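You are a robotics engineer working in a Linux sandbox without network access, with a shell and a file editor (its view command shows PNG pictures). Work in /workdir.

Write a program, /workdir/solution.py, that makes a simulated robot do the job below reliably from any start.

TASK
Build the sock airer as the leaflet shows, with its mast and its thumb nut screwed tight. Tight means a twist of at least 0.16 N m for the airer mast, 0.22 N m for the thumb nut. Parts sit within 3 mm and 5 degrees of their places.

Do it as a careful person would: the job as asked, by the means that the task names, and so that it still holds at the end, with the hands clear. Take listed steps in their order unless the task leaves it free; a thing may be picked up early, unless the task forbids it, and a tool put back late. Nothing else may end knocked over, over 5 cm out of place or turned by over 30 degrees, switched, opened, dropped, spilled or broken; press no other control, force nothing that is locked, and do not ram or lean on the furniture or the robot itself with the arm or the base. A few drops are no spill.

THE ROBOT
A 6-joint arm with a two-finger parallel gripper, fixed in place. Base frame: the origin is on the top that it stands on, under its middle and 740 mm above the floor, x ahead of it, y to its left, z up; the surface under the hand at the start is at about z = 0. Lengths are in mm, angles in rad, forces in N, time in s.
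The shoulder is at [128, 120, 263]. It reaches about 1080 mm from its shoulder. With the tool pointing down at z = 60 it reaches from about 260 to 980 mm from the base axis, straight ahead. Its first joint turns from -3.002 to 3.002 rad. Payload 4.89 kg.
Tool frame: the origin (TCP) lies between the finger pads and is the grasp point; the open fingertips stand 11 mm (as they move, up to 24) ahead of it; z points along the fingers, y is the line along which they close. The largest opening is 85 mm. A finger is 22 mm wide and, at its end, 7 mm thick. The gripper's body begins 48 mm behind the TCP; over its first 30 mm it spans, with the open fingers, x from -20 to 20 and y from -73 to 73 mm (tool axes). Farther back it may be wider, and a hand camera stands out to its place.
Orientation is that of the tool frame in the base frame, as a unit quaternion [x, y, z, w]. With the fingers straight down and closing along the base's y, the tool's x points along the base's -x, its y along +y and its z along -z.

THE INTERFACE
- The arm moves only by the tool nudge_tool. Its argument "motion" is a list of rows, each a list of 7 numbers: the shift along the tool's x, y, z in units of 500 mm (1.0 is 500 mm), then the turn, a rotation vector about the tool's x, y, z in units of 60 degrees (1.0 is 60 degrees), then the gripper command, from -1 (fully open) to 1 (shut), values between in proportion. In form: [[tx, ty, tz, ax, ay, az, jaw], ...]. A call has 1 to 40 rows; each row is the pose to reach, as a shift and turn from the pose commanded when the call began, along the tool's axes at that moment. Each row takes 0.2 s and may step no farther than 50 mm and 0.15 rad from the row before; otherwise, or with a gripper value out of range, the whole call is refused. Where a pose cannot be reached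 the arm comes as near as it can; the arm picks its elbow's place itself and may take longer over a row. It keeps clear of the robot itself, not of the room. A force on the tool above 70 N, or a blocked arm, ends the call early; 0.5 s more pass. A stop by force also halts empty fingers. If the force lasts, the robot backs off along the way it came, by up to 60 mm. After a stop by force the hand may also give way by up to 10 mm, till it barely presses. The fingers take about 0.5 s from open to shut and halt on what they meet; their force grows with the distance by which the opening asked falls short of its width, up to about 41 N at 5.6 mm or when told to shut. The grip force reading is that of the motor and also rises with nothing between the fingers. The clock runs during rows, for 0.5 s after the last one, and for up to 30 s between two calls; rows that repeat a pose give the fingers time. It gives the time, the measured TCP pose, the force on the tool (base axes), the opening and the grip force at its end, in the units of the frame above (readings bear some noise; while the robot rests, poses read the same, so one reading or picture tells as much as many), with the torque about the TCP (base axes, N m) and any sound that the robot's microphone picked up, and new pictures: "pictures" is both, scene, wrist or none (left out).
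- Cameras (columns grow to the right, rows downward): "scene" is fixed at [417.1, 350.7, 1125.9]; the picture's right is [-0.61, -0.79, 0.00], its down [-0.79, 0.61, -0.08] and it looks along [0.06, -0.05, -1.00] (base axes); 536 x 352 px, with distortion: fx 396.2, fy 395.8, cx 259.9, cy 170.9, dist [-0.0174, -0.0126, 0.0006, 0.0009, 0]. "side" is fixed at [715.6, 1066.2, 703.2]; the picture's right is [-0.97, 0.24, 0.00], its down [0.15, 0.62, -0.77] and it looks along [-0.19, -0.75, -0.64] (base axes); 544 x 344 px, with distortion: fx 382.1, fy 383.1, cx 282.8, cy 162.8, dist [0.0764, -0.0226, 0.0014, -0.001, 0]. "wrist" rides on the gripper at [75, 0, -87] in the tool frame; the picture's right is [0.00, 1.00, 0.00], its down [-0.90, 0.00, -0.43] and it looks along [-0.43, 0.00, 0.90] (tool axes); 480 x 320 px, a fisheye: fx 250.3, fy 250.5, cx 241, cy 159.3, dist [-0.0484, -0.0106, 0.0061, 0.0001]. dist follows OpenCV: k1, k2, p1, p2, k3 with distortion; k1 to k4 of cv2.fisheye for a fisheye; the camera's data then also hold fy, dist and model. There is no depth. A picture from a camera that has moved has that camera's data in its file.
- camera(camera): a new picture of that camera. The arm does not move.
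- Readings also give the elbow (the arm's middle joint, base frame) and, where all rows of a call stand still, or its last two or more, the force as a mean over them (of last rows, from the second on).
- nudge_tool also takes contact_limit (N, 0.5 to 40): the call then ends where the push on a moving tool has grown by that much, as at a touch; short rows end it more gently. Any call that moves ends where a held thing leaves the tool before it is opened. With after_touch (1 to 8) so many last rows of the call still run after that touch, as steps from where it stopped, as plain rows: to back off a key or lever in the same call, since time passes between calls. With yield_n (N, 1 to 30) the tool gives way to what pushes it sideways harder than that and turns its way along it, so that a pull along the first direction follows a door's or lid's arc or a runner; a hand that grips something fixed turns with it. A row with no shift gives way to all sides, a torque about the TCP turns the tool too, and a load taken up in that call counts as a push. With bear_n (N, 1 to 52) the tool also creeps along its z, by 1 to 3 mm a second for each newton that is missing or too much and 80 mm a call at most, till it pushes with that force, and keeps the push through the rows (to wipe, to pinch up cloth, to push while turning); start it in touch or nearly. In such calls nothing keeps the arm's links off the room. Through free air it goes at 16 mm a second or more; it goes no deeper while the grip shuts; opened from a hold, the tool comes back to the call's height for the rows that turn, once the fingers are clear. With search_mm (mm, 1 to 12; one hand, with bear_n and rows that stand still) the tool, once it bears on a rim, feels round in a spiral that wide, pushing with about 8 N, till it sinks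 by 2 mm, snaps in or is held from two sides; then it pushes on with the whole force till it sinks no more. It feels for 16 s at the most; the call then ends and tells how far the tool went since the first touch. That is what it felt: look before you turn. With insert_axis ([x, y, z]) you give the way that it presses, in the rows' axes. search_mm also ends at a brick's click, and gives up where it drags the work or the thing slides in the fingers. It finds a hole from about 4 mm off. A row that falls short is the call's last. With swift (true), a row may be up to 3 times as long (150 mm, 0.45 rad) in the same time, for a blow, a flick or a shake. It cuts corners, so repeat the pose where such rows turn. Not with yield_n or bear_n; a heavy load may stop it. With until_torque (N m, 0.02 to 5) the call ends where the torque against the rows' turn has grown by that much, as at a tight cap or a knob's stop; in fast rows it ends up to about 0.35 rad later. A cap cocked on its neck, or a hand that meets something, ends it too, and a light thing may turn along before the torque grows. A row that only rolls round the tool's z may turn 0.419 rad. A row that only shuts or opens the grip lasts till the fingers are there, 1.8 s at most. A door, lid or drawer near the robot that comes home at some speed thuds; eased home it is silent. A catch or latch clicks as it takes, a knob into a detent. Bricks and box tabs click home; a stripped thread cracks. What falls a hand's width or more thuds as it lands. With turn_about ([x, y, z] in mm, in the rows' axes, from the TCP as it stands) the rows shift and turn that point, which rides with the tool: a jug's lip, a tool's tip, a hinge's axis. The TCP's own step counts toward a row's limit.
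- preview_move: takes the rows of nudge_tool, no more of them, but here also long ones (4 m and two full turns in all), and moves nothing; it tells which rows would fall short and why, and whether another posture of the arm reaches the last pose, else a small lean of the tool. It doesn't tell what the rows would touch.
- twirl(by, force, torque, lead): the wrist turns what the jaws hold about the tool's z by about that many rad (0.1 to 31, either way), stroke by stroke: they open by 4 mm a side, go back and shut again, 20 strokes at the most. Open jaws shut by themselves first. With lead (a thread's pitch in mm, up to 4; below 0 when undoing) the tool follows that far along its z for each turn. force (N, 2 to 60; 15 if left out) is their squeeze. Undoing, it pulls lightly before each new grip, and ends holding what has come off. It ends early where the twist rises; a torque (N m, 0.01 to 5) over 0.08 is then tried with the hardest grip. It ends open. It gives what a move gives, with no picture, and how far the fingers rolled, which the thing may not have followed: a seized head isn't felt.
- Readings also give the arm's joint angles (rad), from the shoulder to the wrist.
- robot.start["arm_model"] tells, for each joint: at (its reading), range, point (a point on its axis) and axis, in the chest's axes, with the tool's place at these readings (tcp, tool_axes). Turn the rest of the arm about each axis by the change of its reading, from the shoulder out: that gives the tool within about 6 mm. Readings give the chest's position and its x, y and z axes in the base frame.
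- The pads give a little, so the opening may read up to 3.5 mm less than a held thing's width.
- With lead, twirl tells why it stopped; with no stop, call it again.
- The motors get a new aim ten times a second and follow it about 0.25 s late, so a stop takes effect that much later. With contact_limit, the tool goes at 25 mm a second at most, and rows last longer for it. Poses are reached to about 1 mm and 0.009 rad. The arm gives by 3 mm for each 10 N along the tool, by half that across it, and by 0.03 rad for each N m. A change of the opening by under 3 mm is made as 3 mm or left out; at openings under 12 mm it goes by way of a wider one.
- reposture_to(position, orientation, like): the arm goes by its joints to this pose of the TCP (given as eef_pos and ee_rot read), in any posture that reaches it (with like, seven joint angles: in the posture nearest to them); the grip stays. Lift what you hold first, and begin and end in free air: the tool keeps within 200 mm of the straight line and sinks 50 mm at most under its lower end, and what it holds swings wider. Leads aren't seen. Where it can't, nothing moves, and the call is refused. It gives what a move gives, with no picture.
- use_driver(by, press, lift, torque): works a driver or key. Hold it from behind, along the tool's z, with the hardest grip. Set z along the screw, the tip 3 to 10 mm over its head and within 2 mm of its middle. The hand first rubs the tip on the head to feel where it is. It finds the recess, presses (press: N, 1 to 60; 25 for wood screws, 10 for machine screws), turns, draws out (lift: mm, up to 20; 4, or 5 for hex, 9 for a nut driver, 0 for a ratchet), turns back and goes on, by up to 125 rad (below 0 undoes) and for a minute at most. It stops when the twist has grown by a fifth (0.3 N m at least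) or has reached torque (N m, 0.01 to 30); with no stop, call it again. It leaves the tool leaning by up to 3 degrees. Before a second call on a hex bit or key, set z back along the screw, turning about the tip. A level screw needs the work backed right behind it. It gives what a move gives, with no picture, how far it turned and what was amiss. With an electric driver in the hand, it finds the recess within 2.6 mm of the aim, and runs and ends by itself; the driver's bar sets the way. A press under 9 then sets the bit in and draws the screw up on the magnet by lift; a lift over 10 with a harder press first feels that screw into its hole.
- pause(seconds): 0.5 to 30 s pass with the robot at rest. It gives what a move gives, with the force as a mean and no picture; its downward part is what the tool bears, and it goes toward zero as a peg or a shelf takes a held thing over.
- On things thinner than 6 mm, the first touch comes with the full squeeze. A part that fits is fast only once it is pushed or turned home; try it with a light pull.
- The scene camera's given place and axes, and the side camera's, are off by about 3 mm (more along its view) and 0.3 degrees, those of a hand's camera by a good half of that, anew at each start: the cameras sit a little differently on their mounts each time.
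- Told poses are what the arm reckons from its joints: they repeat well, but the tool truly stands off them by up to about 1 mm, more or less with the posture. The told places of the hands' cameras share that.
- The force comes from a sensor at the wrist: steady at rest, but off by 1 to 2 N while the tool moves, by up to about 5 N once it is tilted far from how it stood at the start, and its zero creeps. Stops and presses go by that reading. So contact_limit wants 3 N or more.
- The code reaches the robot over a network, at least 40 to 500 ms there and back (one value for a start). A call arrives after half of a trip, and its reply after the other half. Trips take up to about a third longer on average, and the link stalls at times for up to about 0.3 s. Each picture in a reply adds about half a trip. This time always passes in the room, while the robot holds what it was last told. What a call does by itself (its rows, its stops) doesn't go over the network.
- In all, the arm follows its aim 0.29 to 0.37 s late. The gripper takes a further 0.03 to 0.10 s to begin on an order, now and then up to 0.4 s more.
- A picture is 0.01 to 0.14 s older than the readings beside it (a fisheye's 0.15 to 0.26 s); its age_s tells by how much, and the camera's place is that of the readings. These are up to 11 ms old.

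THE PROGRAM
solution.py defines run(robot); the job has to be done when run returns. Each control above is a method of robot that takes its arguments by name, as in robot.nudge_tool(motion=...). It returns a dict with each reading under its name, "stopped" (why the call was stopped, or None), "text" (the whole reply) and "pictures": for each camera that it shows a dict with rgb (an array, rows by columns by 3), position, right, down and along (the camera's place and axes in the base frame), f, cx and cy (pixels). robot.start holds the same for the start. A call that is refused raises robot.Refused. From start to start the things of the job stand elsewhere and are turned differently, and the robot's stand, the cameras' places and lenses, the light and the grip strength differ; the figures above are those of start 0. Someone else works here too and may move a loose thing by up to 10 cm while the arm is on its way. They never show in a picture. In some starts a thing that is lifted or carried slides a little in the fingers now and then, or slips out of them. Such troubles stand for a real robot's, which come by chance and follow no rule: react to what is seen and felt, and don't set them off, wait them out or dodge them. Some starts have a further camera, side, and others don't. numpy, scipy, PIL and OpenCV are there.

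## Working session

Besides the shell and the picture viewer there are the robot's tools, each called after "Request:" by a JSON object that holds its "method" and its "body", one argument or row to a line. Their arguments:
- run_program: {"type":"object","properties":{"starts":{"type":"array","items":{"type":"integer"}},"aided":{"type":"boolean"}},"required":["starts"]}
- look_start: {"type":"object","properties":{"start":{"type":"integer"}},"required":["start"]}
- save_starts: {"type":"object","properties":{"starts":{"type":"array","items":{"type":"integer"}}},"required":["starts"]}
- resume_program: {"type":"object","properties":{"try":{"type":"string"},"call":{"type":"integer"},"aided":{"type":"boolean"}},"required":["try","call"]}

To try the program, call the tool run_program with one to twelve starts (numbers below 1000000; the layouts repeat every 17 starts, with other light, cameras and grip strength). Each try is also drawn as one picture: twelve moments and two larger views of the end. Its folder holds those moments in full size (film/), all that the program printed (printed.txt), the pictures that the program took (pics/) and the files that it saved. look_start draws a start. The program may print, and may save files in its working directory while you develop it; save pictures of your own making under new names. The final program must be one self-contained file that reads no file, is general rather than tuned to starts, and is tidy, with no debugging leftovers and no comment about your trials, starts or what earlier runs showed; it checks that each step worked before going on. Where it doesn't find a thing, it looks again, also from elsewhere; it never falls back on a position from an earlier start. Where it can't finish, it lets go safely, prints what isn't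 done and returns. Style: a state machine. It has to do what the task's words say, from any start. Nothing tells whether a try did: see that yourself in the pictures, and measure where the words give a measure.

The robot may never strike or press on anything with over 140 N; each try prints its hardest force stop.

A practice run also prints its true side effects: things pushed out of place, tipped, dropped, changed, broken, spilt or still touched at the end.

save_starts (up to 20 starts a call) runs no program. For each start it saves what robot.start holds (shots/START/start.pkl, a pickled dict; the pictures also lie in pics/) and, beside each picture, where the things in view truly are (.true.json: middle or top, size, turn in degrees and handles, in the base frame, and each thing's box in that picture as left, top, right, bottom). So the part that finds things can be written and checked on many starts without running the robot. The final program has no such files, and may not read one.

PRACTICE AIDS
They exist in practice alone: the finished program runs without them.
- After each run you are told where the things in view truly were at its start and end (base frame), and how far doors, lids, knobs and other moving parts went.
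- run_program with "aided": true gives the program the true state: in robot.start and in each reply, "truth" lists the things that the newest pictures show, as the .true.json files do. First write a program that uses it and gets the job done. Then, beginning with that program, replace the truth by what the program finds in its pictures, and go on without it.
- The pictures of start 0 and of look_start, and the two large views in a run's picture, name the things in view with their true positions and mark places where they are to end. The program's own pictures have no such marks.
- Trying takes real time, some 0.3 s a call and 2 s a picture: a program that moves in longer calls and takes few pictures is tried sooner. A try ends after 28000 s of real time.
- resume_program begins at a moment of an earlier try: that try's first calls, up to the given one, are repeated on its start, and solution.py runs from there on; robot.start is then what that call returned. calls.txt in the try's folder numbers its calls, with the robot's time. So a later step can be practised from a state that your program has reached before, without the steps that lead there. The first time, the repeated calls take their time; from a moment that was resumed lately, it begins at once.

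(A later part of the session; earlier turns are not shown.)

```bash
cd /workdir && cat src/job.py
```

```text
# ---------------------------------------------------------------- the job

@dataclass
class Fitting:
    """How a part goes on: heights of its origin when set down and of the rim that it has to pass, the height
    from which it is let go, the force and width of its search, and how far the hand stands back to see past it."""
    height: float
    rim: float
    drop: float
    force: float
    width: float
    peek: float = 0.0


@dataclass
class Thread:
    """How a part is screwed on: the TCP's height over its origin, and the twist to give it, in N m."""
    hold: float
    opening: float
    torque: float


FITTINGS = {DISH: Fitting(SEAT[DISH], STUD_TOP, 3, 6, 3, 35), MAST: Fitting(42, STUD_TOP, 2, 8, 4),
            CROWN: Fitting(SEAT[CROWN], MAST_TOP, 3, 6, 3), ARM: Fitting(SEAT[ARM], SEAT[ARM] + TANG, 4, 4, 2, 15),
            DISC: Fitting(SEAT[DISC], MAST_TOP, 2, 5, 3), NUT: Fitting(225, MAST_TOP, 2, 6, 3)}
THREADS = {MAST: Thread(144, 40, 0.24), NUT: Thread(28, 48, 0.3)}
AWKWARD, TRIES_PER_GRASP, PATIENCE = 4.0, 3, 14


State = Enum("State", "SURVEY CALIBRATE CHOOSE SEEK LOOK GRASP SET_ASIDE AIM INSERT RELEASE CHECK SCREW "
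                      "RECOVER GIVE_UP DONE")


class Missing(Trouble):
    """A part is not where it was."""

    def __init__(self, part):
        super().__init__(f"the {part.kind.name} is not where it was")
        self.part = part


class Job:
    """The state machine. Each state is the method of its name and gives the next state."""

    def __init__(self, robot):
        self.robot, self.hand = robot, Hand(robot)
        self.room = Room(self.hand.kinematics)
        self.part, self.missing = self.room.foot, None
        self.grip, self.seat, self.aside = None, None, False
        self.surveyed, self.shunned, self.vain_places, self.moved_aside = [], [], [], set()
        self.misses = self.vain_searches = 0

    def run(self):
        state = State.SURVEY
        while state is not State.DONE:
            try:
                state = getattr(self, state.name.lower())()
            except (Trouble, self.robot.Refused) as trouble:
                print(f"{state.name.lower()}, {self.part.kind.name}: {trouble}")
                state = self.after(trouble, state)

    def after(self, trouble, state):
        """The state that deals with a trouble."""
        self.part.troubles += 1
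        if state is State.GIVE_UP:
            return State.DONE
        if isinstance(trouble, Slipped) and state is State.INSERT:
            return State.RELEASE
        if isinstance(trouble, Slipped):
            self.part.pose = self.load_pose().at_height(0)
            self.missing = None if self.part.kind is ARM else self.part
        elif isinstance(trouble, Missing):
            self.missing = trouble.part
        elif isinstance(trouble, OutOfReach) and state in (State.LOOK, State.GRASP) and self.grip:
            self.shunned.append(self.grip)
        elif state in (State.AIM, State.INSERT):
            self.misses += 1
            self.aside = self.aside or self.misses >= TRIES_PER_GRASP
        return State.RECOVER if self.part.troubles < PATIENCE else State.GIVE_UP

    # ------------------------------------------------------------ moving and looking

    def space(self, opening=None):
        if self.hand.holding:
            return self.room.space(self.grip.width, self.part, self.grip.pose.inv())
        return self.room.space(opening or self.hand.opening)

    def go(self, goal, opening=None):
        """Takes the hand to a pose by a clear way."""
        route = self.space(opening).route(self.hand.pose, goal)
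        if route is None:
            raise Trouble("there is no clear way")
        if opening and not self.hand.holding:
            self.hand.opening = opening
        self.hand.move(*route)

    def rise(self):
        self.hand.move(self.space().way_up(self.hand.pose, SKY)[1])

    def over(self, point, height, leans=(0.0,), yaws=YAWS):
        """The easiest pose that points the hand at a place from a height."""
        space, poses = self.space(), [pointing_down(yaw, lean) for lean in leans for yaw in yaws]
        poses = [Pose(point - R[:, 2] * (height - point[2]) / -R[2, 2], R) for R in poses]
        return min(poses, key=lambda pose: space.cost(pose, 3) + 0.1 * pose.gap(self.hand.pose)[1])

    def overview(self, aside=0.0):
        """Views from high over the work, on the line from the robot to where the scene camera looks, or beside it."""
        camera, origin = told_camera(self.robot.start["pictures"]["scene"]), self.hand.kinematics.origin
        way = bearing(camera.p - camera.R[:, 2] * camera.p[2] / camera.R[2, 2] - origin) + aside
        views = [self.hand.scene_view()]
        for reach, side in ((430, 1), (430, -1), (720, -1), (720, 1)):
            pose = Pose(origin + reach * heading(way), pointing_down(way + side * math.pi / 2)).at_height(SKY)
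            if self.space().cost(pose, 3) < 2:
                self.go(pose, NARROW_OPENING)
                views.append(self.hand.wrist_view())
        return views + [self.hand.scene_view()]

    def load_pose(self):
        return self.hand.pose @ self.grip.pose.inv()

    def unhidden(self, view, part):
        """A view without the load, and without what stands higher than a part."""
        bodies = [other.pose(other.kind.points) for other in self.room.others(part)
                  if other.pose.p[2] > part.pose.p[2] + 9 and not (self.hand.holding and other is self.part)]
        if self.hand.holding and part is not self.part:
            bodies.append(self.load_pose()(self.part.kind.points))
        return view.without(bodies)

    def sightings(self, views, part, last=None):
        """Where some views suggest that a part lies, the likeliest first, leaving out what is accounted for."""
        def rank(score, pose, view):
            near_last = last is not None and math.hypot(*(pose.p - last.p)[:2]) < 200
            return np.linalg.norm(pose.p - view.camera.p) / 3000 - score - 0.2 * near_last

        others = self.room.others(part)
        twins = [other.pose(other.kind.points) for other in others if other.kind is part.kind and self.room.frame]
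        others = [other for other in others if not (other.fitted and (part.fitted or other.pose.p[2] > 100))]
        found = [(rank(score, pose, view), Part(part.kind, pose))
                 for view in views for score, pose in spot(view.without(twins), part.kind)]
        return [self.room.rested(seen) for _, seen in sorted(found, key=lambda pair: pair[0])
                if self.room.is_open_table(seen.middle) and not any(other.covers(seen.middle) for other in others)]

    def lay_out(self):
        """Places the parts and the furniture from the survey's views. Only small parts may stay unfound."""
        room = self.room
        room.forget()
        for part in sorted(room.parts, key=lambda part: (part.kind is not ARM, part.kind is NUT)):
            found = self.sightings(self.surveyed, part)
            if found:
                part.pose = found[0]
            elif part.kind in (ARM, FOOT):
                raise Trouble(f"no {part.kind.name} was found")
            if part is room.of_kind(ARM)[-1]:
                room.furnish(self.surveyed)

    def recognise(self, part, view, known=True):
        """Measures a loose part in a close view, where it was or wherever else near there that view shows it.

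        Gives how far it was off, sideways.
        """
        clear, before, least = self.unhidden(view, part), part.middle, 0.42 if part.kind is MAST else 0.58
        fit = fit_loose(clear, part.kind, part.pose, self.room.levels)
        if part.kind is not ARM and not (known and fit.good(least + 0.12)):
            guesses = [guess for guess in self.sightings([view], part) if math.dist(guess(part.kind.middle), before) < 140]
            guesses = guesses[:16 if part.kind in TIPPING else 3]
            fit = best_fit([fit] + [fit_loose(clear, part.kind, guess, self.room.levels) for guess in guesses])
        if not fit.good(least):
            raise Missing(part)
        part.pose = fit.pose
        return math.hypot(*(part.middle - before)[:2])

    def views_round(self, point):
        """Views of a place from up to four sides, each from as near as there is room."""
        def cost(pose):
            x, y, z = (pose @ mount).inv()(point)
            aside = math.hypot(0.5 * math.atan2(x, z), math.atan2(y, z) + 0.15)
            return space.cost(pose, 2) + 10 * aside ** 2 if aside < 0.45 else BLOCKED

        views, space, mount = [], self.space(FULL_OPENING), self.hand.mount
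        turns = [pointing_down(yaw, lean) for lean in (0, 0.3, -0.3, 0.6, -0.6) for yaw in YAWS]
        for side in self.hand.kinematics.swivel(point) + YAWS[3::6]:
            for height in (240, 320, 400):
                eye = Pose(point + 120 * heading(side)).at_height(height).p
                pose = min((Pose(eye - R @ mount.p, R) for R in turns), key=cost)
                if cost(pose) < 2.5:
                    self.go(pose, FULL_OPENING)
                    views.append(self.hand.wrist_view())
                    break
        return views

    def confirm(self, part, guess):
        """Looks closely at a place where a part may lie."""
        if part is self.room.foot:
            self.room.move_airer(guess.p)
            self.go(self.over(part.middle, SKY), FULL_OPENING)
            return self.measure_airer(self.hand.wrist_view())
        part.pose = guess
        if part.kind is not ARM:
            self.go(self.over(part.middle, 150, (0, 0.5, -0.5)), FULL_OPENING)
            return self.recognise(part, self.hand.wrist_view(), known=False)
        twins = [other.pose(ARM.shape.edges[:, 0]) for other in self.room.others(part) if other.kind is ARM]
        fit = fit_fallen_arm([view.without(twins) for view in self.views_round(part.middle)], guess)
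        if not (fit.good(0.58) and self.room.is_open_table(fit.pose(BAR_MIDDLE))):
            raise Missing(part)
        part.pose = fit.pose

    def measure_airer(self, view):
        foot = self.room.foot
        fit = fit_shape(self.unhidden(view, foot), FOOT.shape, foot.pose, (15, 15, 0, 0, 0, 0))
        if not fit.good():
            raise Missing(foot)
        self.room.move_airer(fit.pose.p)

    def measure_crown(self, view):
        crown = self.room.crown
        shape = crown_shape(tuple(self.room.open_pockets()))
        fit = fit_shape(self.unhidden(view, crown), shape, crown.pose, (3, 3, 0.5, 0.03, 0.03, 0.15), NEAR,
                        crown.pose.shifted(12 * UP))
        if not fit.good():
            raise Trouble("the crown is not seen on the mast")
        self.room.move_crown(fit.pose)

    def measure_load(self, view):
        """Measures the part in the fingers. One that has slid far in them is to be laid down and taken anew."""
        guess = view.tool @ self.grip.pose.inv()
        fit = fit_held(view, self.part.kind, guess)
        if not fit.good():
            raise Trouble("it is not seen in the fingers")
        self.grip = replace(self.grip, pose=fit.pose.inv() @ view.tool)
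        if fit.pose.gap(guess)[1] > 0.14:
            self.aside = True
            raise Trouble("it has swung in the fingers")

    def see_seated(self, part, play):
        """Measures a part on the airer, from other sides if it does not show from here."""
        for attempt in range(3):
            if attempt:
                yaw = bearing(self.hand.pose.R[:, 0]) + 2
                self.go(self.over(part.middle, part.pose.p[2] + part.kind.height + 70, yaws=(yaw, yaw + 0.5)))
            view = self.hand.wrist_view()
            fit = fit_seated(self.unhidden(view, part), part.kind, part.pose, play)
            if fit.good():
                return fit
        part.fitted = False
        raise Missing(part)

    # ------------------------------------------------------------ where parts go

    def seats(self, part):
        """The poses that a part may be set down in, each with a cost."""
        axis = self.room.foot.pose.at_height(FITTINGS[part.kind].height).p
        if part.kind is ARM:
            return self.room.pocket_seats()
        if part.kind is CROWN:
            blind = self.hand.kinematics.swivel(axis)
            return [(0, Pose(axis, turn((blind + pocket_angle(i + 0.5)) * UP))) for i in range(POCKETS)]
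        return [(0, Pose(axis, turn(yaw * UP))) for yaw in YAWS]

    def plan_grasp(self):
        """Picks the grasp, and decides whether the part has to be laid down elsewhere first."""
        part, room, near = self.part, self.room, self.hand.pose
        self.aside = self.aside or (part.kind in TIPPING and not part.upright)
        cost, grasp = (BLOCKED, None) if self.aside else room.best_grasp(part, self.seats(part), near, self.shunned)
        if cost >= BLOCKED or (cost > AWKWARD and part.kind is not ARM and part not in self.moved_aside):
            other_cost, other = room.best_grasp(part, room.resting_places(part), near, self.shunned, rough=True)
            if other_cost < cost - 2:
                self.aside, grasp = True, other
        self.grip = grasp

    def height_over_seat(self):
        return self.load_pose().p[2] - self.seat.p[2]

    # ------------------------------------------------------------ the states

    def survey(self):
        """Finds the kit and what stands round it."""
        hand, origin = self.hand, self.hand.kinematics.origin
        hand.move(Pose(origin + 430 * heading(bearing(hand.pose.p - origin)), hand.pose.R).at_height(SKY))
        self.surveyed += self.overview(0.1 * self.room.foot.troubles)
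        self.lay_out()
        return State.CALIBRATE

    def calibrate(self):
        """Finds how the hand's camera sits, from views of the foot from several sides."""
        foot, views = self.room.foot, []
        ahead = self.hand.kinematics.swivel(foot.pose.p)
        for yaw, lean, height in ((1.0, 0, 130), (2.1, -0.3, 200), (3.1, 0.35, 120), (4.2, -0.2, 100), (5.3, 0, 180)):
            pose = self.over(foot.pose.p, height, [lean], [ahead + yaw])
            self.go(pose if self.space().cost(pose, 2) < 2 else self.over(foot.pose.p, height + 30), FULL_OPENING)
            views.append(self.hand.wrist_view())
        places = [fit_shape(view, FOOT.shape, foot.pose, (15, 15, 0, 0, 0, 0)).pose.p for view in views]
        correction, fit = fit_mount(views, FOOT.shape, Pose(np.median(places, 0)))
        if not fit.good(0.5):
            raise Missing(foot)
        self.hand.mount = self.hand.mount @ correction
        for view in self.surveyed:
            view.camera = view.tool @ self.hand.mount if view.tool else view.camera
        self.lay_out()
        self.room.move_airer(fit.pose.p)
        return State.CHOOSE

    def choose(self):
        """Takes up the next part in the leaflet's order."""
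        room = self.room
        loose = [part for part in room.parts if not part.fitted]
        if not loose:
            self.rise()
            return State.DONE
        self.part, self.aside, self.shunned = loose[0], False, []
        if self.part.kind is ARM:
            self.part = min((part for part in loose if part.kind is ARM),
                            key=lambda part: (part.troubles, np.linalg.norm(part.middle - room.foot.pose.p)))
            for later in loose:
                if len(room.open_pockets()) == POCKETS and later.kind is not ARM and later.pose is not None \
                        and later not in self.moved_aside and room.cost_under_arms(later) > AWKWARD:
                    self.part, self.aside = later, True
        self.missing = self.part if self.part.pose is None else None
        return State.SEEK if self.missing else State.LOOK

    def seek(self):
        """Looks for a missing part from above, then closely at the likeliest places that have not been tried."""
        part, dish, tries = self.missing, self.room.of_kind(DISH)[0], 0
        last, marker = part.pose, dish if part is self.room.foot and dish.fitted else part
        views = self.overview((0, 0.5, -0.5)[self.vain_searches % 3])
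        for guess in self.sightings(views, marker, last=last):
            place = Part(part.kind, guess).middle
            visits = sum(np.linalg.norm(place - old) < 35 for old in self.vain_places)
            if tries < 4 and visits <= self.vain_searches // 2:
                tries += 1
                self.vain_places.append(place)
                with contextlib.suppress(Trouble):
                    self.confirm(part, guess)
                    self.missing, self.vain_searches, self.vain_places = None, 0, []
                    return self.resume()
        if part is self.room.foot:
            self.room.move_airer(last.p)
        part.pose = last
        self.vain_searches += 1
        if self.vain_searches > 4:
            return State.GIVE_UP
        raise Trouble(f"the {part.kind.name} is nowhere to be seen")

    def look(self):
        """Measures the part from above, from over its likely grasp if it has one."""
        part = self.part
        if part.kind is ARM and part.troubles:
            self.confirm(part, part.pose)
        self.plan_grasp()
        if self.grip:
            self.go(backed(part.pose @ self.grip.pose, HOVER), self.grip.opening)
        else:
            self.go(self.over(part.middle, 150, (0, 0.5, -0.5)), FULL_OPENING)
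        if self.recognise(part, self.hand.wrist_view()) > 25:
            raise Trouble("it has moved")
        return State.GRASP

    def grasp(self):
        """Takes the part, after a last look at it between the open fingers."""
        hand, part = self.hand, self.part
        self.plan_grasp()
        if self.grip is None:
            raise Trouble("there is no room to take it")
        tool = part.pose @ self.grip.pose
        self.go(backed(tool, HOVER), self.grip.opening)
        blocked = hand.touch(backed(tool, 4))
        if self.recognise(part, hand.wrist_view()) > 4:
            raise Trouble("it has moved")
        tool = part.pose @ self.grip.pose
        if not blocked and hand.touch(tool):
            hand.move(backed(hand.pose, 1))
        if hand.pose.gap(tool)[0] > 3.5 or not hand.shut_on(*self.grip.widths):
            self.shunned.append(self.grip)
            raise Trouble("the fingers did not get round it")
        on_airer = math.hypot(*(part.pose.p - self.room.foot.pose.p)[:2]) < 30
        lifted = hand.pose.shifted(max(LIFT, on_airer * (FITTINGS[part.kind].rim + 10 - part.pose.p[2])) * UP)
        hand.move(lifted, backed(lifted, HOVER - LIFT))
        self.misses = 0
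        return State.SET_ASIDE if self.aside else State.AIM

    def set_aside(self):
        """Lays the part down where it is easy to take."""
        hand, part = self.hand, self.part
        self.seat = self.room.best_seat(part, self.grip, self.room.resting_places(part))[1]
        if self.seat is None:
            raise Trouble("there is no room to lay it down")
        tool = self.seat @ self.grip.pose
        self.go(tool.shifted(HOVER * UP))
        for _ in range(2):
            hand.touch(tool.shifted(-2 * UP), 4)
            if self.height_over_seat() < 2:
                break
        if self.height_over_seat() > 30:
            raise Trouble("something is in the way")
        hand.open_to(self.grip.opening)
        part.pose = self.seat
        part.troubles += 1
        self.moved_aside.add(part)
        hand.move(backed(hand.pose, HOVER))
        return State.CHOOSE if part.troubles < PATIENCE else State.GIVE_UP

    def aim(self):
        """Brings the part over the airer, and measures both in one picture."""
        part, fitting = self.part, FITTINGS[self.part.kind]
        seat = self.room.best_seat(part, self.grip, self.seats(part))[1]
        if seat is None:
            raise Trouble("its seat cannot be reached")
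        hover = seat.at_height(fitting.rim + 25) @ self.grip.pose
        upright = Pose(hover.p, turn(shortest_turn(hover.R[:, 2], -UP)) @ hover.R)
        self.go(hover.toward(upright, 0.6) @ Pose(-fitting.peek * EX))
        view = self.hand.wrist_view()
        self.measure_load(view)
        self.measure_airer(view)
        if part.kind is ARM:
            self.measure_crown(view)
        self.seat = self.room.best_seat(part, self.grip, [(cost + option.gap(seat)[1], option)
                                                          for cost, option in self.seats(part)])[1]
        return State.INSERT

    def insert(self):
        """Lowers the part onto its seat, feeling for the way where it lands on a rim."""
        hand, fitting = self.hand, FITTINGS[self.part.kind]
        home, lead, up = self.seat @ self.grip.pose, self.grip.pose.inv().p, self.seat.R[:, 2]
        over_rim = home.shifted((fitting.rim - fitting.height + 2) * up)
        self.go(over_rim.shifted(15 * UP))
        if hand.touch(over_rim, 6) and hand.pose.gap(over_rim)[0] > 1.5:
            raise Trouble("it meets the rim too early")
        for _ in range(3 if self.part.kind is ARM else 1):
            hand.settle(over_rim, lead, 0.25 if self.part.kind is ARM else 0.5)
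            landed = hand.touch(home.shifted(-7 * up), 4)
            if self.height_over_seat() < fitting.rim - fitting.height - 3:
                break
            if self.part.kind is ARM:
                hand.move(hand.pose.shifted(2 * up))
        if not landed:
            raise Trouble("it met no seat")
        for _ in range(3):
            before = self.height_over_seat()
            if before < fitting.drop or hand.search(-up, fitting.force, fitting.width) and self.height_over_seat() < 6:
                return State.RELEASE
            if self.height_over_seat() > before - 1.5:
                break
        if self.height_over_seat() > fitting.drop + 0.5:
            raise Trouble(f"it stays {self.height_over_seat():.0f} mm over its seat")
        return State.RELEASE

    def release(self):
        hand, part = self.hand, self.part
        hand.open_to(self.grip.opening)
        self.room.build_in(part, self.seat)
        hand.move(backed(hand.pose, 50))
        return State.CHECK

    def check(self):
        """Sees that the part sits where it was put."""
        part = self.part
        fit = self.see_seated(part, 3.0)
        offset = Part(part.kind, fit.pose).middle - part.middle
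        if part.kind is CROWN:
            self.room.move_crown(fit.pose)
        if offset[2] > (6 if part.kind is ARM else 4.5) or np.linalg.norm(offset) > 14:
            part.pose, part.fitted = fit.pose, False
            raise Trouble("it has not stayed in its seat")
        return State.SCREW if part.kind in THREADS else State.CHOOSE

    def screw(self):
        """Turns the mast or the nut from above till it is tight."""
        hand, part, thread = self.hand, self.part, THREADS[self.part.kind]
        self.go(self.over(self.room.foot.pose.p, MAST_TOP + 60), thread.opening)
        self.measure_airer(hand.wrist_view())
        tool = Pose(self.room.foot.pose.p, hand.pose.R).at_height(part.pose.p[2] + thread.hold)
        hand.move(tool.at_height(hand.pose.p[2]))
        if hand.touch(tool) and hand.pose.gap(tool)[0] > 4:
            raise Trouble("the fingers did not get round it")
        hand.settle(tool, np.zeros(3), 0.4)
        for _ in range(5):
            rolled, tight = hand.twirl(31, thread.torque)
            part.pose = part.pose.at_height(max(part.pose.p[2] - PITCH * rolled / (2 * math.pi), SEAT[part.kind]))
            if tight:
                break
        hand.open_to(thread.opening)
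        hand.move(hand.pose.at_height(MAST_TOP + 60))
        if not tight:
            raise Trouble("it does not become tight")
        self.measure_airer(hand.wrist_view())
        standing = self.see_seated(part, 0.3).pose.p[2] - SEAT[part.kind]
        if standing > 3.5:
            raise Trouble(f"it is tight {standing:.0f} mm over its seat")
        part.pose = part.pose.at_height(SEAT[part.kind])
        return State.CHOOSE

    def recover(self):
        """Gets the hand clear after a trouble."""
        hand = self.hand
        if not hand.holding:
            hand.open_to(max(hand.opening, self.grip.opening if self.grip else FULL_OPENING))
        self.hand.move(self.space().way_up(hand.pose, min(hand.pose.p[2] + HOVER, SKY))[1])
        return State.SEEK if self.missing else self.resume()

    def resume(self):
        """The state that carries the work on."""
        if self.part is self.room.foot:
            return State.CALIBRATE if self.room.fixtures and self.part.pose else State.SURVEY
        if self.hand.holding:
            return State.SET_ASIDE if self.aside else State.AIM
        if self.part.fitted:
            return State.SCREW if self.part.kind in THREADS else State.CHOOSE
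        return State.LOOK if self.grip else State.CHOOSE

    def give_up(self):
        print("not done:", ", ".join(part.kind.name for part in self.room.parts if not part.fitted))
        if self.hand.holding:
            self.set_aside()
        self.rise()
        return State.DONE


def run(robot):
    Job(robot).run()
```

```bash
cd /workdir && cat src/kin.py src/vision.py
```

```text
"""Builds the sock airer: dish, mast, crown, six arms, locking disc and thumb nut, in the leaflet's order.

Every part is found in pictures, taken with a grasp planned round its neighbours, measured again
in the fingers, and felt onto its seat. Lengths are in mm, angles in rad, in the robot's base frame.
"""
import contextlib
import copy
import itertools
import math
from dataclasses import dataclass, replace
from enum import Enum
from functools import cached_property, lru_cache

import cv2
import numpy as np
from scipy import ndimage
from scipy.optimize import least_squares
from scipy.spatial.transform import Rotation

EX, EY, UP = np.eye(3)
YAWS = np.radians(np.arange(0, 360, 15))
ARM_JOINTS = [0, 1, 3, 4, 5, 6]


# ---------------------------------------------------------------- geometry

def unit(v):
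    v = np.asarray(v, float)
    return v / np.linalg.norm(v)


def turn(rotvec):
    return Rotation.from_rotvec(rotvec).as_matrix()


def rotvec(matrix):
    return Rotation.from_matrix(matrix).as_rotvec()


def heading(angle):
    return np.array([math.cos(angle), math.sin(angle), 0.0])


def bearing(v):
    return math.atan2(v[1], v[0])


def wrap(angle, period=2 * math.pi):
    return (angle + period / 2) % period - period / 2


def axes(z, x_hint):
    """Rotation whose z is given and whose x lies as near to x_hint as it can."""
    z = unit(z)
    x = unit(x_hint - z * (x_hint @ z))
    return np.column_stack([x, np.cross(z, x), z])


def shortest_turn(start, end):
    """The rotation vector that takes one unit vector to another."""
    axis = np.cross(start, end)
    return axis * math.atan2(np.linalg.norm(axis), start @ end) / (np.linalg.norm(axis) + 1e-12)


def pointing_down(yaw, lean=0.0):
    """Tool axes with the camera's side toward yaw, and the hand leant toward that side by lean."""
    return axes(-UP, heading(yaw)) @ turn(-lean * EY)


class Pose:
    """A rigid transform: place p and axes R."""

    def __init__(self, p=(0.0, 0.0, 0.0), R=np.eye(3)):
        self.p, self.R = np.array(p, float), np.array(R, float)

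    def __matmul__(self, other):
        return Pose(self.p + self.R @ other.p, self.R @ other.R)

    def __call__(self, points):
        return np.asarray(points, float) @ self.R.T + self.p

    def inv(self):
        return Pose(-self.R.T @ self.p, self.R.T)

    def shifted(self, by):
        return Pose(self.p + by, self.R)

    def at_height(self, z):
        return Pose((self.p[0], self.p[1], z), self.R)

    def toward(self, other, t):
        return Pose(self.p + t * (other.p - self.p), self.R @ turn(t * rotvec(self.R.T @ other.R)))

    def gap(self, other):
        """Distance and angle to another pose."""
        return np.linalg.norm(other.p - self.p), np.linalg.norm(rotvec(self.R.T @ other.R))


class Kinematics:
    """Closed-form model of the arm, elbow up, in the posture family that it starts in."""

    def __init__(self, start):
        model = start["arm_model"]
        point = np.array(model["point"])[ARM_JOINTS]
        side = np.array(model["axis"][1])
        self.range = np.array(model["range"])[ARM_JOINTS]
        self.origin = np.array(start["chest position"]) + point[0]
        flat = point - np.outer(point @ side, side)
        self.upper, self.fore = np.linalg.norm(np.diff(flat[1:4], axis=0), axis=1)
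        self.offset = (point[5] - point[0]) @ side
        self.wrist = math.sqrt(np.sum((flat[5] - flat[4]) ** 2) - ((point[5] - point[4]) @ model["axis"][6]) ** 2)
        self.tool = (np.array(model["tcp"]) - point[4]) @ model["axis"][6]

    def chain(self, q):
        """The tool's pose, and the shoulder, elbow and three wrist points."""
        out, side = heading(q[0]), heading(q[0] + math.pi / 2)
        elbow = self.origin + self.upper * (math.sin(q[1]) * out + math.cos(q[1]) * UP)
        wrist1 = elbow + self.fore * (math.sin(q[1] + q[2]) * out + math.cos(q[1] + q[2]) * UP)
        pitch = q[1] + q[2] - q[3]
        link = math.cos(pitch) * out - math.sin(pitch) * UP
        wrist2 = wrist1 + self.offset * side
        wrist3 = wrist2 + self.wrist * link
        z = math.cos(q[4]) * side - math.sin(q[4]) * (math.sin(pitch) * out + math.cos(pitch) * UP)
        x = -link * math.cos(q[5]) - np.cross(z, link) * math.sin(q[5])
        pose = Pose(wrist3 + self.tool * z, np.column_stack([x, np.cross(z, x), z]))
        return pose, (self.origin, elbow, wrist1, wrist2, wrist3)

    def swivel(self, point):
        """The first joint's angle with the wrist over a point: the one yaw that the camera's side cannot face."""
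        x, y, _ = point - self.origin
        return math.atan2(y, x) - math.asin(self.offset / max(math.hypot(x, y), self.offset))

    def solve(self, pose):
        """Joint angles for a pose, or None where it is out of reach or near a limit."""
        z = pose.R[:, 2]
        centre = pose.p - self.tool * z - self.origin
        if math.hypot(centre[0], centre[1]) < self.offset + 40:
            return None
        q0 = self.swivel(centre + self.origin)
        out, side = heading(q0), heading(q0 + math.pi / 2)
        q4 = math.acos(np.clip(z @ side, -1, 1))
        pitch = math.atan2(-z @ out, -z[2])
        link = math.cos(pitch) * out - math.sin(pitch) * UP
        wrist1 = centre - self.wrist * link
        a, b = wrist1 @ out, wrist1[2]
        bend = (a * a + b * b - self.upper ** 2 - self.fore ** 2) / (2 * self.upper * self.fore)
        if abs(bend) >= 1:
            return None
        q2 = math.acos(bend)
        q1 = math.atan2(a, b) - math.atan2(self.fore * math.sin(q2), self.upper + self.fore * bend)
        x = pose.R[:, 0]
        q = np.array([q0, q1, q2, q1 + q2 - pitch, q4, math.atan2(-np.cross(z, link) @ x, -link @ x)])
        inside = np.all(q > self.range[:, 0] + 0.06) and np.all(q < self.range[:, 1] - 0.06)
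        return q if inside and q2 > 0.25 and math.sin(q4) > 0.3 else None


# ---------------------------------------------------------------- the hand's form

FINGER_REACH = ([0, 18, 26, 34, 41, 50, 58, 70, 85], [24, 24, 23.7, 23, 22.3, 21, 19.4, 16.3, 10.7])
FINGER_HALF_WIDTH = 11
FULL_OPENING, NARROW_OPENING = 85, 20


def finger_reach(opening):
    """How far the fingertips stand ahead of the TCP."""
    return float(np.interp(opening, *FINGER_REACH))


def finger_blocks(opening):
    """The fingers as convex blocks, each a list of corners in the tool frame."""
    tip, half = finger_reach(opening), opening / 2
    knuckle = (half + 25.5, tip - 51)
    outlines = [
        (FINGER_HALF_WIDTH, [(half, tip), (half + 7.5, tip), (half + 7.5, tip - 38), (half, tip - 38)]),
        (13.5, [(half + 7, tip - 15), (half + 14, tip - 19), (half + 32, tip - 50), (half + 26, tip - 58),
                (half + 2, tip - 45)]),
        (13.5, [(knuckle[0] + 6, knuckle[1]), (knuckle[0] - 6, knuckle[1]), (56, -88), (68, -88), (63, -58)]),
        (19.5, [(half + 13, tip - 39), (half + 1, tip - 39), (6, -78), (22, -78), knuckle]),
    ]
    return [np.array([(x, side * y, z) for y, z in outline for x in (-depth, depth)])
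            for side in (-1, 1) for depth, outline in outlines]


def thinned(points, cell):
    """One of the points for each cell of a grid, the earliest first."""
    return points[np.sort(np.unique(np.round(points / cell), axis=0, return_index=True)[1])]


@lru_cache
def hand_balls(opening):
    """The hand with its camera as balls in the tool frame: rows of x, y, z and radius."""
    points = np.array([a + t * (b - a) for t in (0, 1, 0.5, 0.25, 0.75) for block in finger_blocks(opening)
                       for a, b in itertools.combinations(block, 2)])
    points = np.vstack([thinned(points[points[:, 2] > 0], 4), thinned(points[points[:, 2] <= 0], 12)])
    body = [(0, 0, z, 44) for z in range(-105, -230, -30)]
    camera = [(x, 0, z, 24) for x in (-36, 50, 78) for z in (-96, -116)]
    return np.vstack([np.column_stack([points, np.zeros(len(points))]), body, camera])


# ---------------------------------------------------------------- pictures

def ramp(value, low, high):
    return np.clip((value - low) / (high - low), 0, 1).astype(np.float32)


class View:
    """A picture, the pose of the camera that took it, and a mask of the pixels that show the room."""

    def __init__(self, picture, camera=None, tool=None):
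        self.lens, self.tool = picture, tool
        self.camera = camera or told_camera(picture)
        self.rgb = np.asarray(picture["rgb"], np.float32)
        self.usable = np.zeros(self.rgb.shape[:2], np.float32)
        self.usable[3:-3, 3:-3] = 1
        self.last_row = len(self.usable)
        if picture["model"] == "fisheye":
            rows, cols = np.indices(self.usable.shape)
            self.usable[np.hypot(cols - picture["cx"], rows - picture["cy"]) > 0.97 * picture["f"]] = 0

    def hide(self, points, margin=4):
        """Masks the pixels that a convex body covers."""
        hull = cv2.convexHull(self.project(points).clip(-5000, 5000).round().astype(np.int32))
        cv2.fillConvexPoly(self.usable, hull, 0)
        cv2.polylines(self.usable, [hull], True, 0, 2 * margin)

    def without(self, bodies):
        """The same view with some convex bodies masked."""
        view = copy.copy(self)
        view.usable, view.colours = self.usable.copy(), self.colours
        for points in bodies:
            view.hide(points, 2)
        return view

    def hide_hand(self, opening):
        self.last_row = int(self.project(self.tool((30, 0, -62)))[1]) - 4
        self.usable[self.last_row:] = 0
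        for block in finger_blocks(opening):
            self.hide(self.tool(block))

    def project(self, points, camera=None):
        camera, lens, k = camera or self.camera, self.lens, self.lens["dist"]
        x, y, z = np.moveaxis((points - camera.p) @ camera.R, -1, 0)
        if lens["model"] == "fisheye":
            r = np.hypot(x, y) + 1e-9
            t = np.arctan2(r, z)
            t2 = np.minimum(t * t, 2.0)
            scale = t * (1 + t2 * (k[0] + t2 * (k[1] + t2 * (k[2] + t2 * k[3])))) / r
            u, v = x * scale, y * scale
        else:
            x, y = x / np.maximum(z, 1), y / np.maximum(z, 1)
            r2 = np.minimum(x * x + y * y, 1.5)
            scale = 1 + r2 * (k[0] + r2 * (k[1] + r2 * k[4]))
            u = x * scale + 2 * k[2] * x * y + k[3] * (r2 + 2 * x * x)
            v = y * scale + k[2] * (r2 + 2 * y * y) + 2 * k[3] * x * y
        return np.stack([lens["cx"] + lens["f"] * u, lens["cy"] + lens["fy"] * v], -1)

    @staticmethod
    def sample(image, uv):
        """The image's values at pixel positions of any shape; zero outside it."""
        grid = np.clip(uv, -9, 9999).reshape(len(uv), -1, 2).astype(np.float32)
        values = cv2.remap(image, grid, None, cv2.INTER_LINEAR)
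        return values.reshape(uv.shape[:-1] + image.shape[2:])

    def share(self, colour, points):
        """How much of a colour shows at a set of points (the last axis but one); hidden points count half."""
        uv = self.project(points)
        seen = self.sample(self.usable, uv)
        return (self.sample(self.colours[colour], uv) * seen).sum(-1) / (0.5 + 0.5 * seen).sum(-1)

    @cached_property
    def colours(self):
        """How well each pixel matches each named colour, from 0 to 1."""
        r, g, b = np.moveaxis(cv2.GaussianBlur(self.rgb, (0, 0), 0.7) + 6, -1, 0)
        teal, warm = (g - r) / (g + r), (g - b) / (g + b)
        blue = ramp(-warm, 0.06, 0.13) * ramp((b - r) / (b + r), 0.05, 0.18)
        table = ramp(teal, 0.045, 0.105) * (1 - blue)
        level = g / (np.median(g[table > 0.9]) if (table > 0.9).any() else 120.0)
        plain = (1 - table) * (1 - blue) * ramp(teal, -0.2, -0.12)
        neutral = plain * ramp(-warm, -0.12, -0.07)
        black = np.maximum(ramp(-level, -0.75, -0.5) * plain, ramp(-level, -0.42, -0.3) * (1 - blue) * ramp(g - r, -40, -20))
        wood = ramp(warm, 0.06, 0.11) * ramp(-warm, -0.4, -0.27) * ramp(-teal, -0.01, 0.02) * ramp(level, 0.5, 0.8)
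        return {
            "blue": blue,
            "bluish": ramp(-warm, 0, 0.25),
            "red": ramp(-teal, 0.12, 0.24),
            "yellow": ramp(warm, 0.27, 0.40) * ramp(teal, -0.2, -0.13),
            "white": neutral * ramp(level, 0.9, 1.15),
            "grey": np.maximum(neutral * ramp(-level, -1.45, -1.2), black),
            "metal": neutral,
            "black": black,
            "wood": wood,
            "table": table * (1 - black),
            "ground": np.maximum(table * (1 - black), wood),
        }


def told_camera(picture):
    return Pose(picture["position"], np.column_stack([picture[key] for key in ("right", "down", "along")]))


# ---------------------------------------------------------------- shapes and their fit to pictures

OUTLINE, CREASE, HOLE = range(3)


class Shape:
    """A thing's edges in its own frame. Each is a point, a tangent and the normals of its two faces."""

    def __init__(self, rounding=0.0):
        self.rounding = rounding
        self.edges, self.kinds, self.colours, self.drums = np.zeros((0, 4, 3)), [], [], []

    def prism(self, corners, low, high, colour, kind=OUTLINE, pitch=2.0, frame=Pose()):
        """Adds a prism over an anticlockwise outline; of a hole, only the upper rim."""
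        corners = np.array([(x, y, 0.0) for x, y in corners])
        sides = np.roll(corners, -1, 0) - corners
        normals = np.array([np.cross(unit(side), UP) for side in sides])
        rows = []
        for i, (corner, side, normal) in enumerate(zip(corners, sides, normals)):
            count = max(1, int(np.linalg.norm(side) / pitch))
            margin = 0.5 if count == 1 else 1.5 / np.linalg.norm(side)
            for t in np.linspace(margin, 1 - margin, count):
                point = corner + t * side
                rows.append((point + high * UP, unit(side), UP, -normal if kind == HOLE else normal, kind))
                if kind != HOLE:
                    rows.append((point + low * UP, unit(side), -UP, normal, OUTLINE))
            if kind != HOLE:
                rows += [(corner + z * UP, UP, normals[i - 1], normal, OUTLINE)
                         for z in np.arange(low + 1.5, high - 1, pitch)]
        edges = np.array([row[:4] for row in rows]) @ frame.R.T
        edges[:, 0] += frame.p
        self.edges = np.vstack([self.edges, edges])
        self.kinds += [row[4] for row in rows]
        self.colours += [colour] * len(rows)
        return self

    def cylinder(self, diameter, low, high, colour, kind=OUTLINE):
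        count = int(np.clip(diameter * 1.5, 24, 110))
        radius = diameter / 2 * (1 + 2.5 / count ** 2)
        if kind != HOLE:
            self.drums.append((diameter / 2, low, high))
        return self.prism([radius * heading(2 * math.pi * i / count)[:2] for i in range(count)], low, high, colour, kind)

    def seen_from(self, eye, inner):
        """Points, tangents, outward directions and colours of the edges that show from the eye."""
        (point, tangent, first, second), kind = np.moveaxis(self.edges, 1, 0), np.array(self.kinds)
        sight = eye - point
        sight /= np.linalg.norm(sight, axis=1)[:, None]
        front, other = (sight * first).sum(1) > 0, (sight * second).sum(1) > 0
        outline = (front != other) & (kind != HOLE)
        if len(self.drums) > 1:
            index = np.flatnonzero(outline)
            steps = np.r_[-np.arange(1, 60, 1.5), np.arange(1, 60, 1.5)]
            line = point[index, None] + steps[:, None] * sight[index, None]
            radius, z = np.hypot(line[..., 0], line[..., 1]), line[..., 2]
            for drum, low, high in self.drums:
                outline[index[((radius < drum - 0.3) & (z > low + 0.2) & (z < high - 0.2)).any(1)]] = False
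        across = np.cross(tangent, sight)
        across *= (np.sign((across * (first + second)).sum(1)) / (np.linalg.norm(across, axis=1) + 1e-9))[:, None]
        square = outline & ((first * second).sum(1) < 0.5)
        point = point + self.rounding * square[:, None] * (across - first - second)
        keep = outline | (inner & front & ((kind == HOLE) | (other & (kind == CREASE))))
        outward = np.where(outline[:, None], first + second, second)
        return point[keep], tangent[keep], outward[keep], np.array(self.colours)[keep]


def match_edges(view, shape, pose, reach, fine):
    """Pairs a shape's edges with the picture's: by colour from afar, by contrast when fine.

    Gives the shape's points, the pixels found for them, the normals there, and how many were sought.
    """
    point, tangent, outward, colour = shape.seen_from(pose.inv()(view.camera.p), fine)
    uv = view.project(pose(point))
    along = view.project(pose(point + 0.3 * tangent)) - uv
    along /= np.linalg.norm(along, axis=1)[:, None] + 1e-9
    normal = np.column_stack([along[:, 1], -along[:, 0]])
    normal *= np.sign(((view.project(pose(point + 0.3 * outward)) - uv) * normal).sum(1) + 1e-12)[:, None]
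    shown = view.sample(view.usable, uv) > 0.99 if len(uv) else np.zeros(0, bool)
    point, uv, along, normal, colour = (a[shown] for a in (point, uv, along, normal, colour))
    if not len(point):
        return point, uv, normal, 0
    offsets = np.arange(-reach - 3, reach + 3.01, 0.5)
    line = uv[:, None] + offsets[:, None] * normal[:, None]
    match = np.zeros(line.shape[:2], np.float32)
    for name in set(colour):
        match[colour == name] = view.sample(view.colours[name], line[colour == name])
    inside, outside = match[:, :-8], match[:, 8:]
    if fine:
        profile = sum(view.sample(view.rgb, line + shift * along[:, None]) for shift in (-0.8, 0, 0.8)) / 3
        strength = np.linalg.norm(profile[:, 5:-3] - profile[:, 3:-5], axis=2)
        strength /= 8 + 0.2 * profile.mean((1, 2))[:, None]
        score = strength * (0.15 + inside) * (1.2 - 0.6 * outside)
    else:
        strength = score = (inside - outside + match[:, 2:-6] - match[:, 6:-2]) / 3
    offsets = offsets[4:-4]
    score = score * (view.sample(view.usable, line[:, 4:-4]) > 0.5) * np.exp(-0.35 * (offsets / reach) ** 2)
    peaks = (strength[:, 1:-1] >= strength[:, :-2]) & (strength[:, 1:-1] >= strength[:, 2:])
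    best = 1 + np.argmax(score[:, 1:-1] * peaks, 1)
    index = np.arange(len(best))
    before, peak, after = (strength[index, best + i] for i in (-1, 0, 1))
    offset = offsets[best] + np.clip(0.25 * (after - before) / (2 * peak - before - after + 1e-6), -0.5, 0.5)
    good = peaks[index, best - 1] & (score[index, best] > 0.17)
    return point[good], (uv + offset[:, None] * normal)[good], normal[good], len(point)


@dataclass
class Fit:
    """A fitted pose, with the share and the number of edge points that the pictures bear out."""
    pose: Pose
    share: float
    count: int

    def good(self, share=0.42):
        return self.share >= share and self.count >= 18


FINE = [(3, True), (2, True), (1.5, True), (1.5, True)]
NEAR = [(9, False), (5, False)] + FINE
WIDE = [(16, False)] + NEAR


def descend(views, shape, poses, unknowns, stages, doubt=0.5):
    """Moves a shape till its edges lie on those in some views. Gives the unknowns and the fit.

    poses(x) gives the shape's pose for each view, from unknowns x that are each about 1 at the most.
    The greater the doubt in the edges, the nearer x stays to zero. Blur may widen the whole outline
    by a fraction of a pixel, which is fitted too.
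    """
    def misses(x):
        return np.concatenate([((view.project(pose(point)) - uv) * normal).sum(1) + 0.3 * x[-1]
                               for view, pose, (point, uv, normal, _) in zip(views, poses(x[:-1]), pairs)])

    x = np.zeros(unknowns + 1)
    for reach, fine in stages:
        pairs = [match_edges(view, shape, pose, reach, fine) for view, pose in zip(views, poses(x[:-1]))]
        if min(len(pair[0]) for pair in pairs) < 8:
            return x[:-1], Fit(poses(x[:-1])[0], 0.0, 0)
        for _ in range(4):
            miss = misses(x)
            slope = np.array([(misses(x + 1e-3 * e) - miss) / 1e-3 for e in np.eye(len(x))])
            weighted = slope / (1 + (miss / (0.3 * reach)) ** 2) / (doubt * reach) ** 2
            x = x - np.linalg.solve(weighted @ slope.T + np.eye(len(x)), weighted @ miss + x)
    count = int((np.abs(misses(x)) < 0.9).sum())
    return x[:-1], Fit(poses(x[:-1])[0], count / sum(pair[3] for pair in pairs), count)


def fit_jointly(views, shape, pose, slack, stages, about):
    """Measures a shape near a pose, in one view or several.

    slack is how far it may be off, in mm along and rad round the axes of the frame `about`;
    a zero holds that freedom fixed.
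    """
    steps, local = np.diag(slack)[np.flatnonzero(slack)], about.inv() @ pose

    def moved(x):
        step = x @ steps
        return [about @ Pose(step[:3], turn(step[3:])) @ local] * len(views)

    return descend(views, shape, moved, len(steps), stages)[1]


def fit_shape(view, shape, pose, slack, stages=WIDE, about=None):
    """Measures a shape in one view, with its slack in the base's axes unless told otherwise."""
    fit = fit_jointly([view], shape, pose, slack, stages, about or Pose(pose.p))
    if fit.share < 0.85 and stages is not FINE:
        fine = fit_jointly([view], shape, pose, slack, FINE, about or Pose(pose.p))
        return fine if fine.count > 1.1 * fit.count else fit
    return fit


def best_fit(fits):
    return max(fits, key=lambda fit: fit.share * fit.count)


def fit_mount(views, shape, pose):
    """The correction of the hand camera's pose that makes several views of one level thing agree, and its fit."""
    def correction(x):
        return Pose(x[:3] * (2.5, 2.5, 3), turn(0.004 * x[3:6]))

    def placed(x):
        return pose.shifted(10 * (x[6] * EX + x[7] * EY))

    def seen(x):
        return [view.camera @ (view.camera @ correction(x)).inv() @ placed(x) for view in views]

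    x, fit = descend(views, shape, seen, 8, WIDE + FINE, 1.5)
    return correction(x), replace(fit, pose=placed(x))
```

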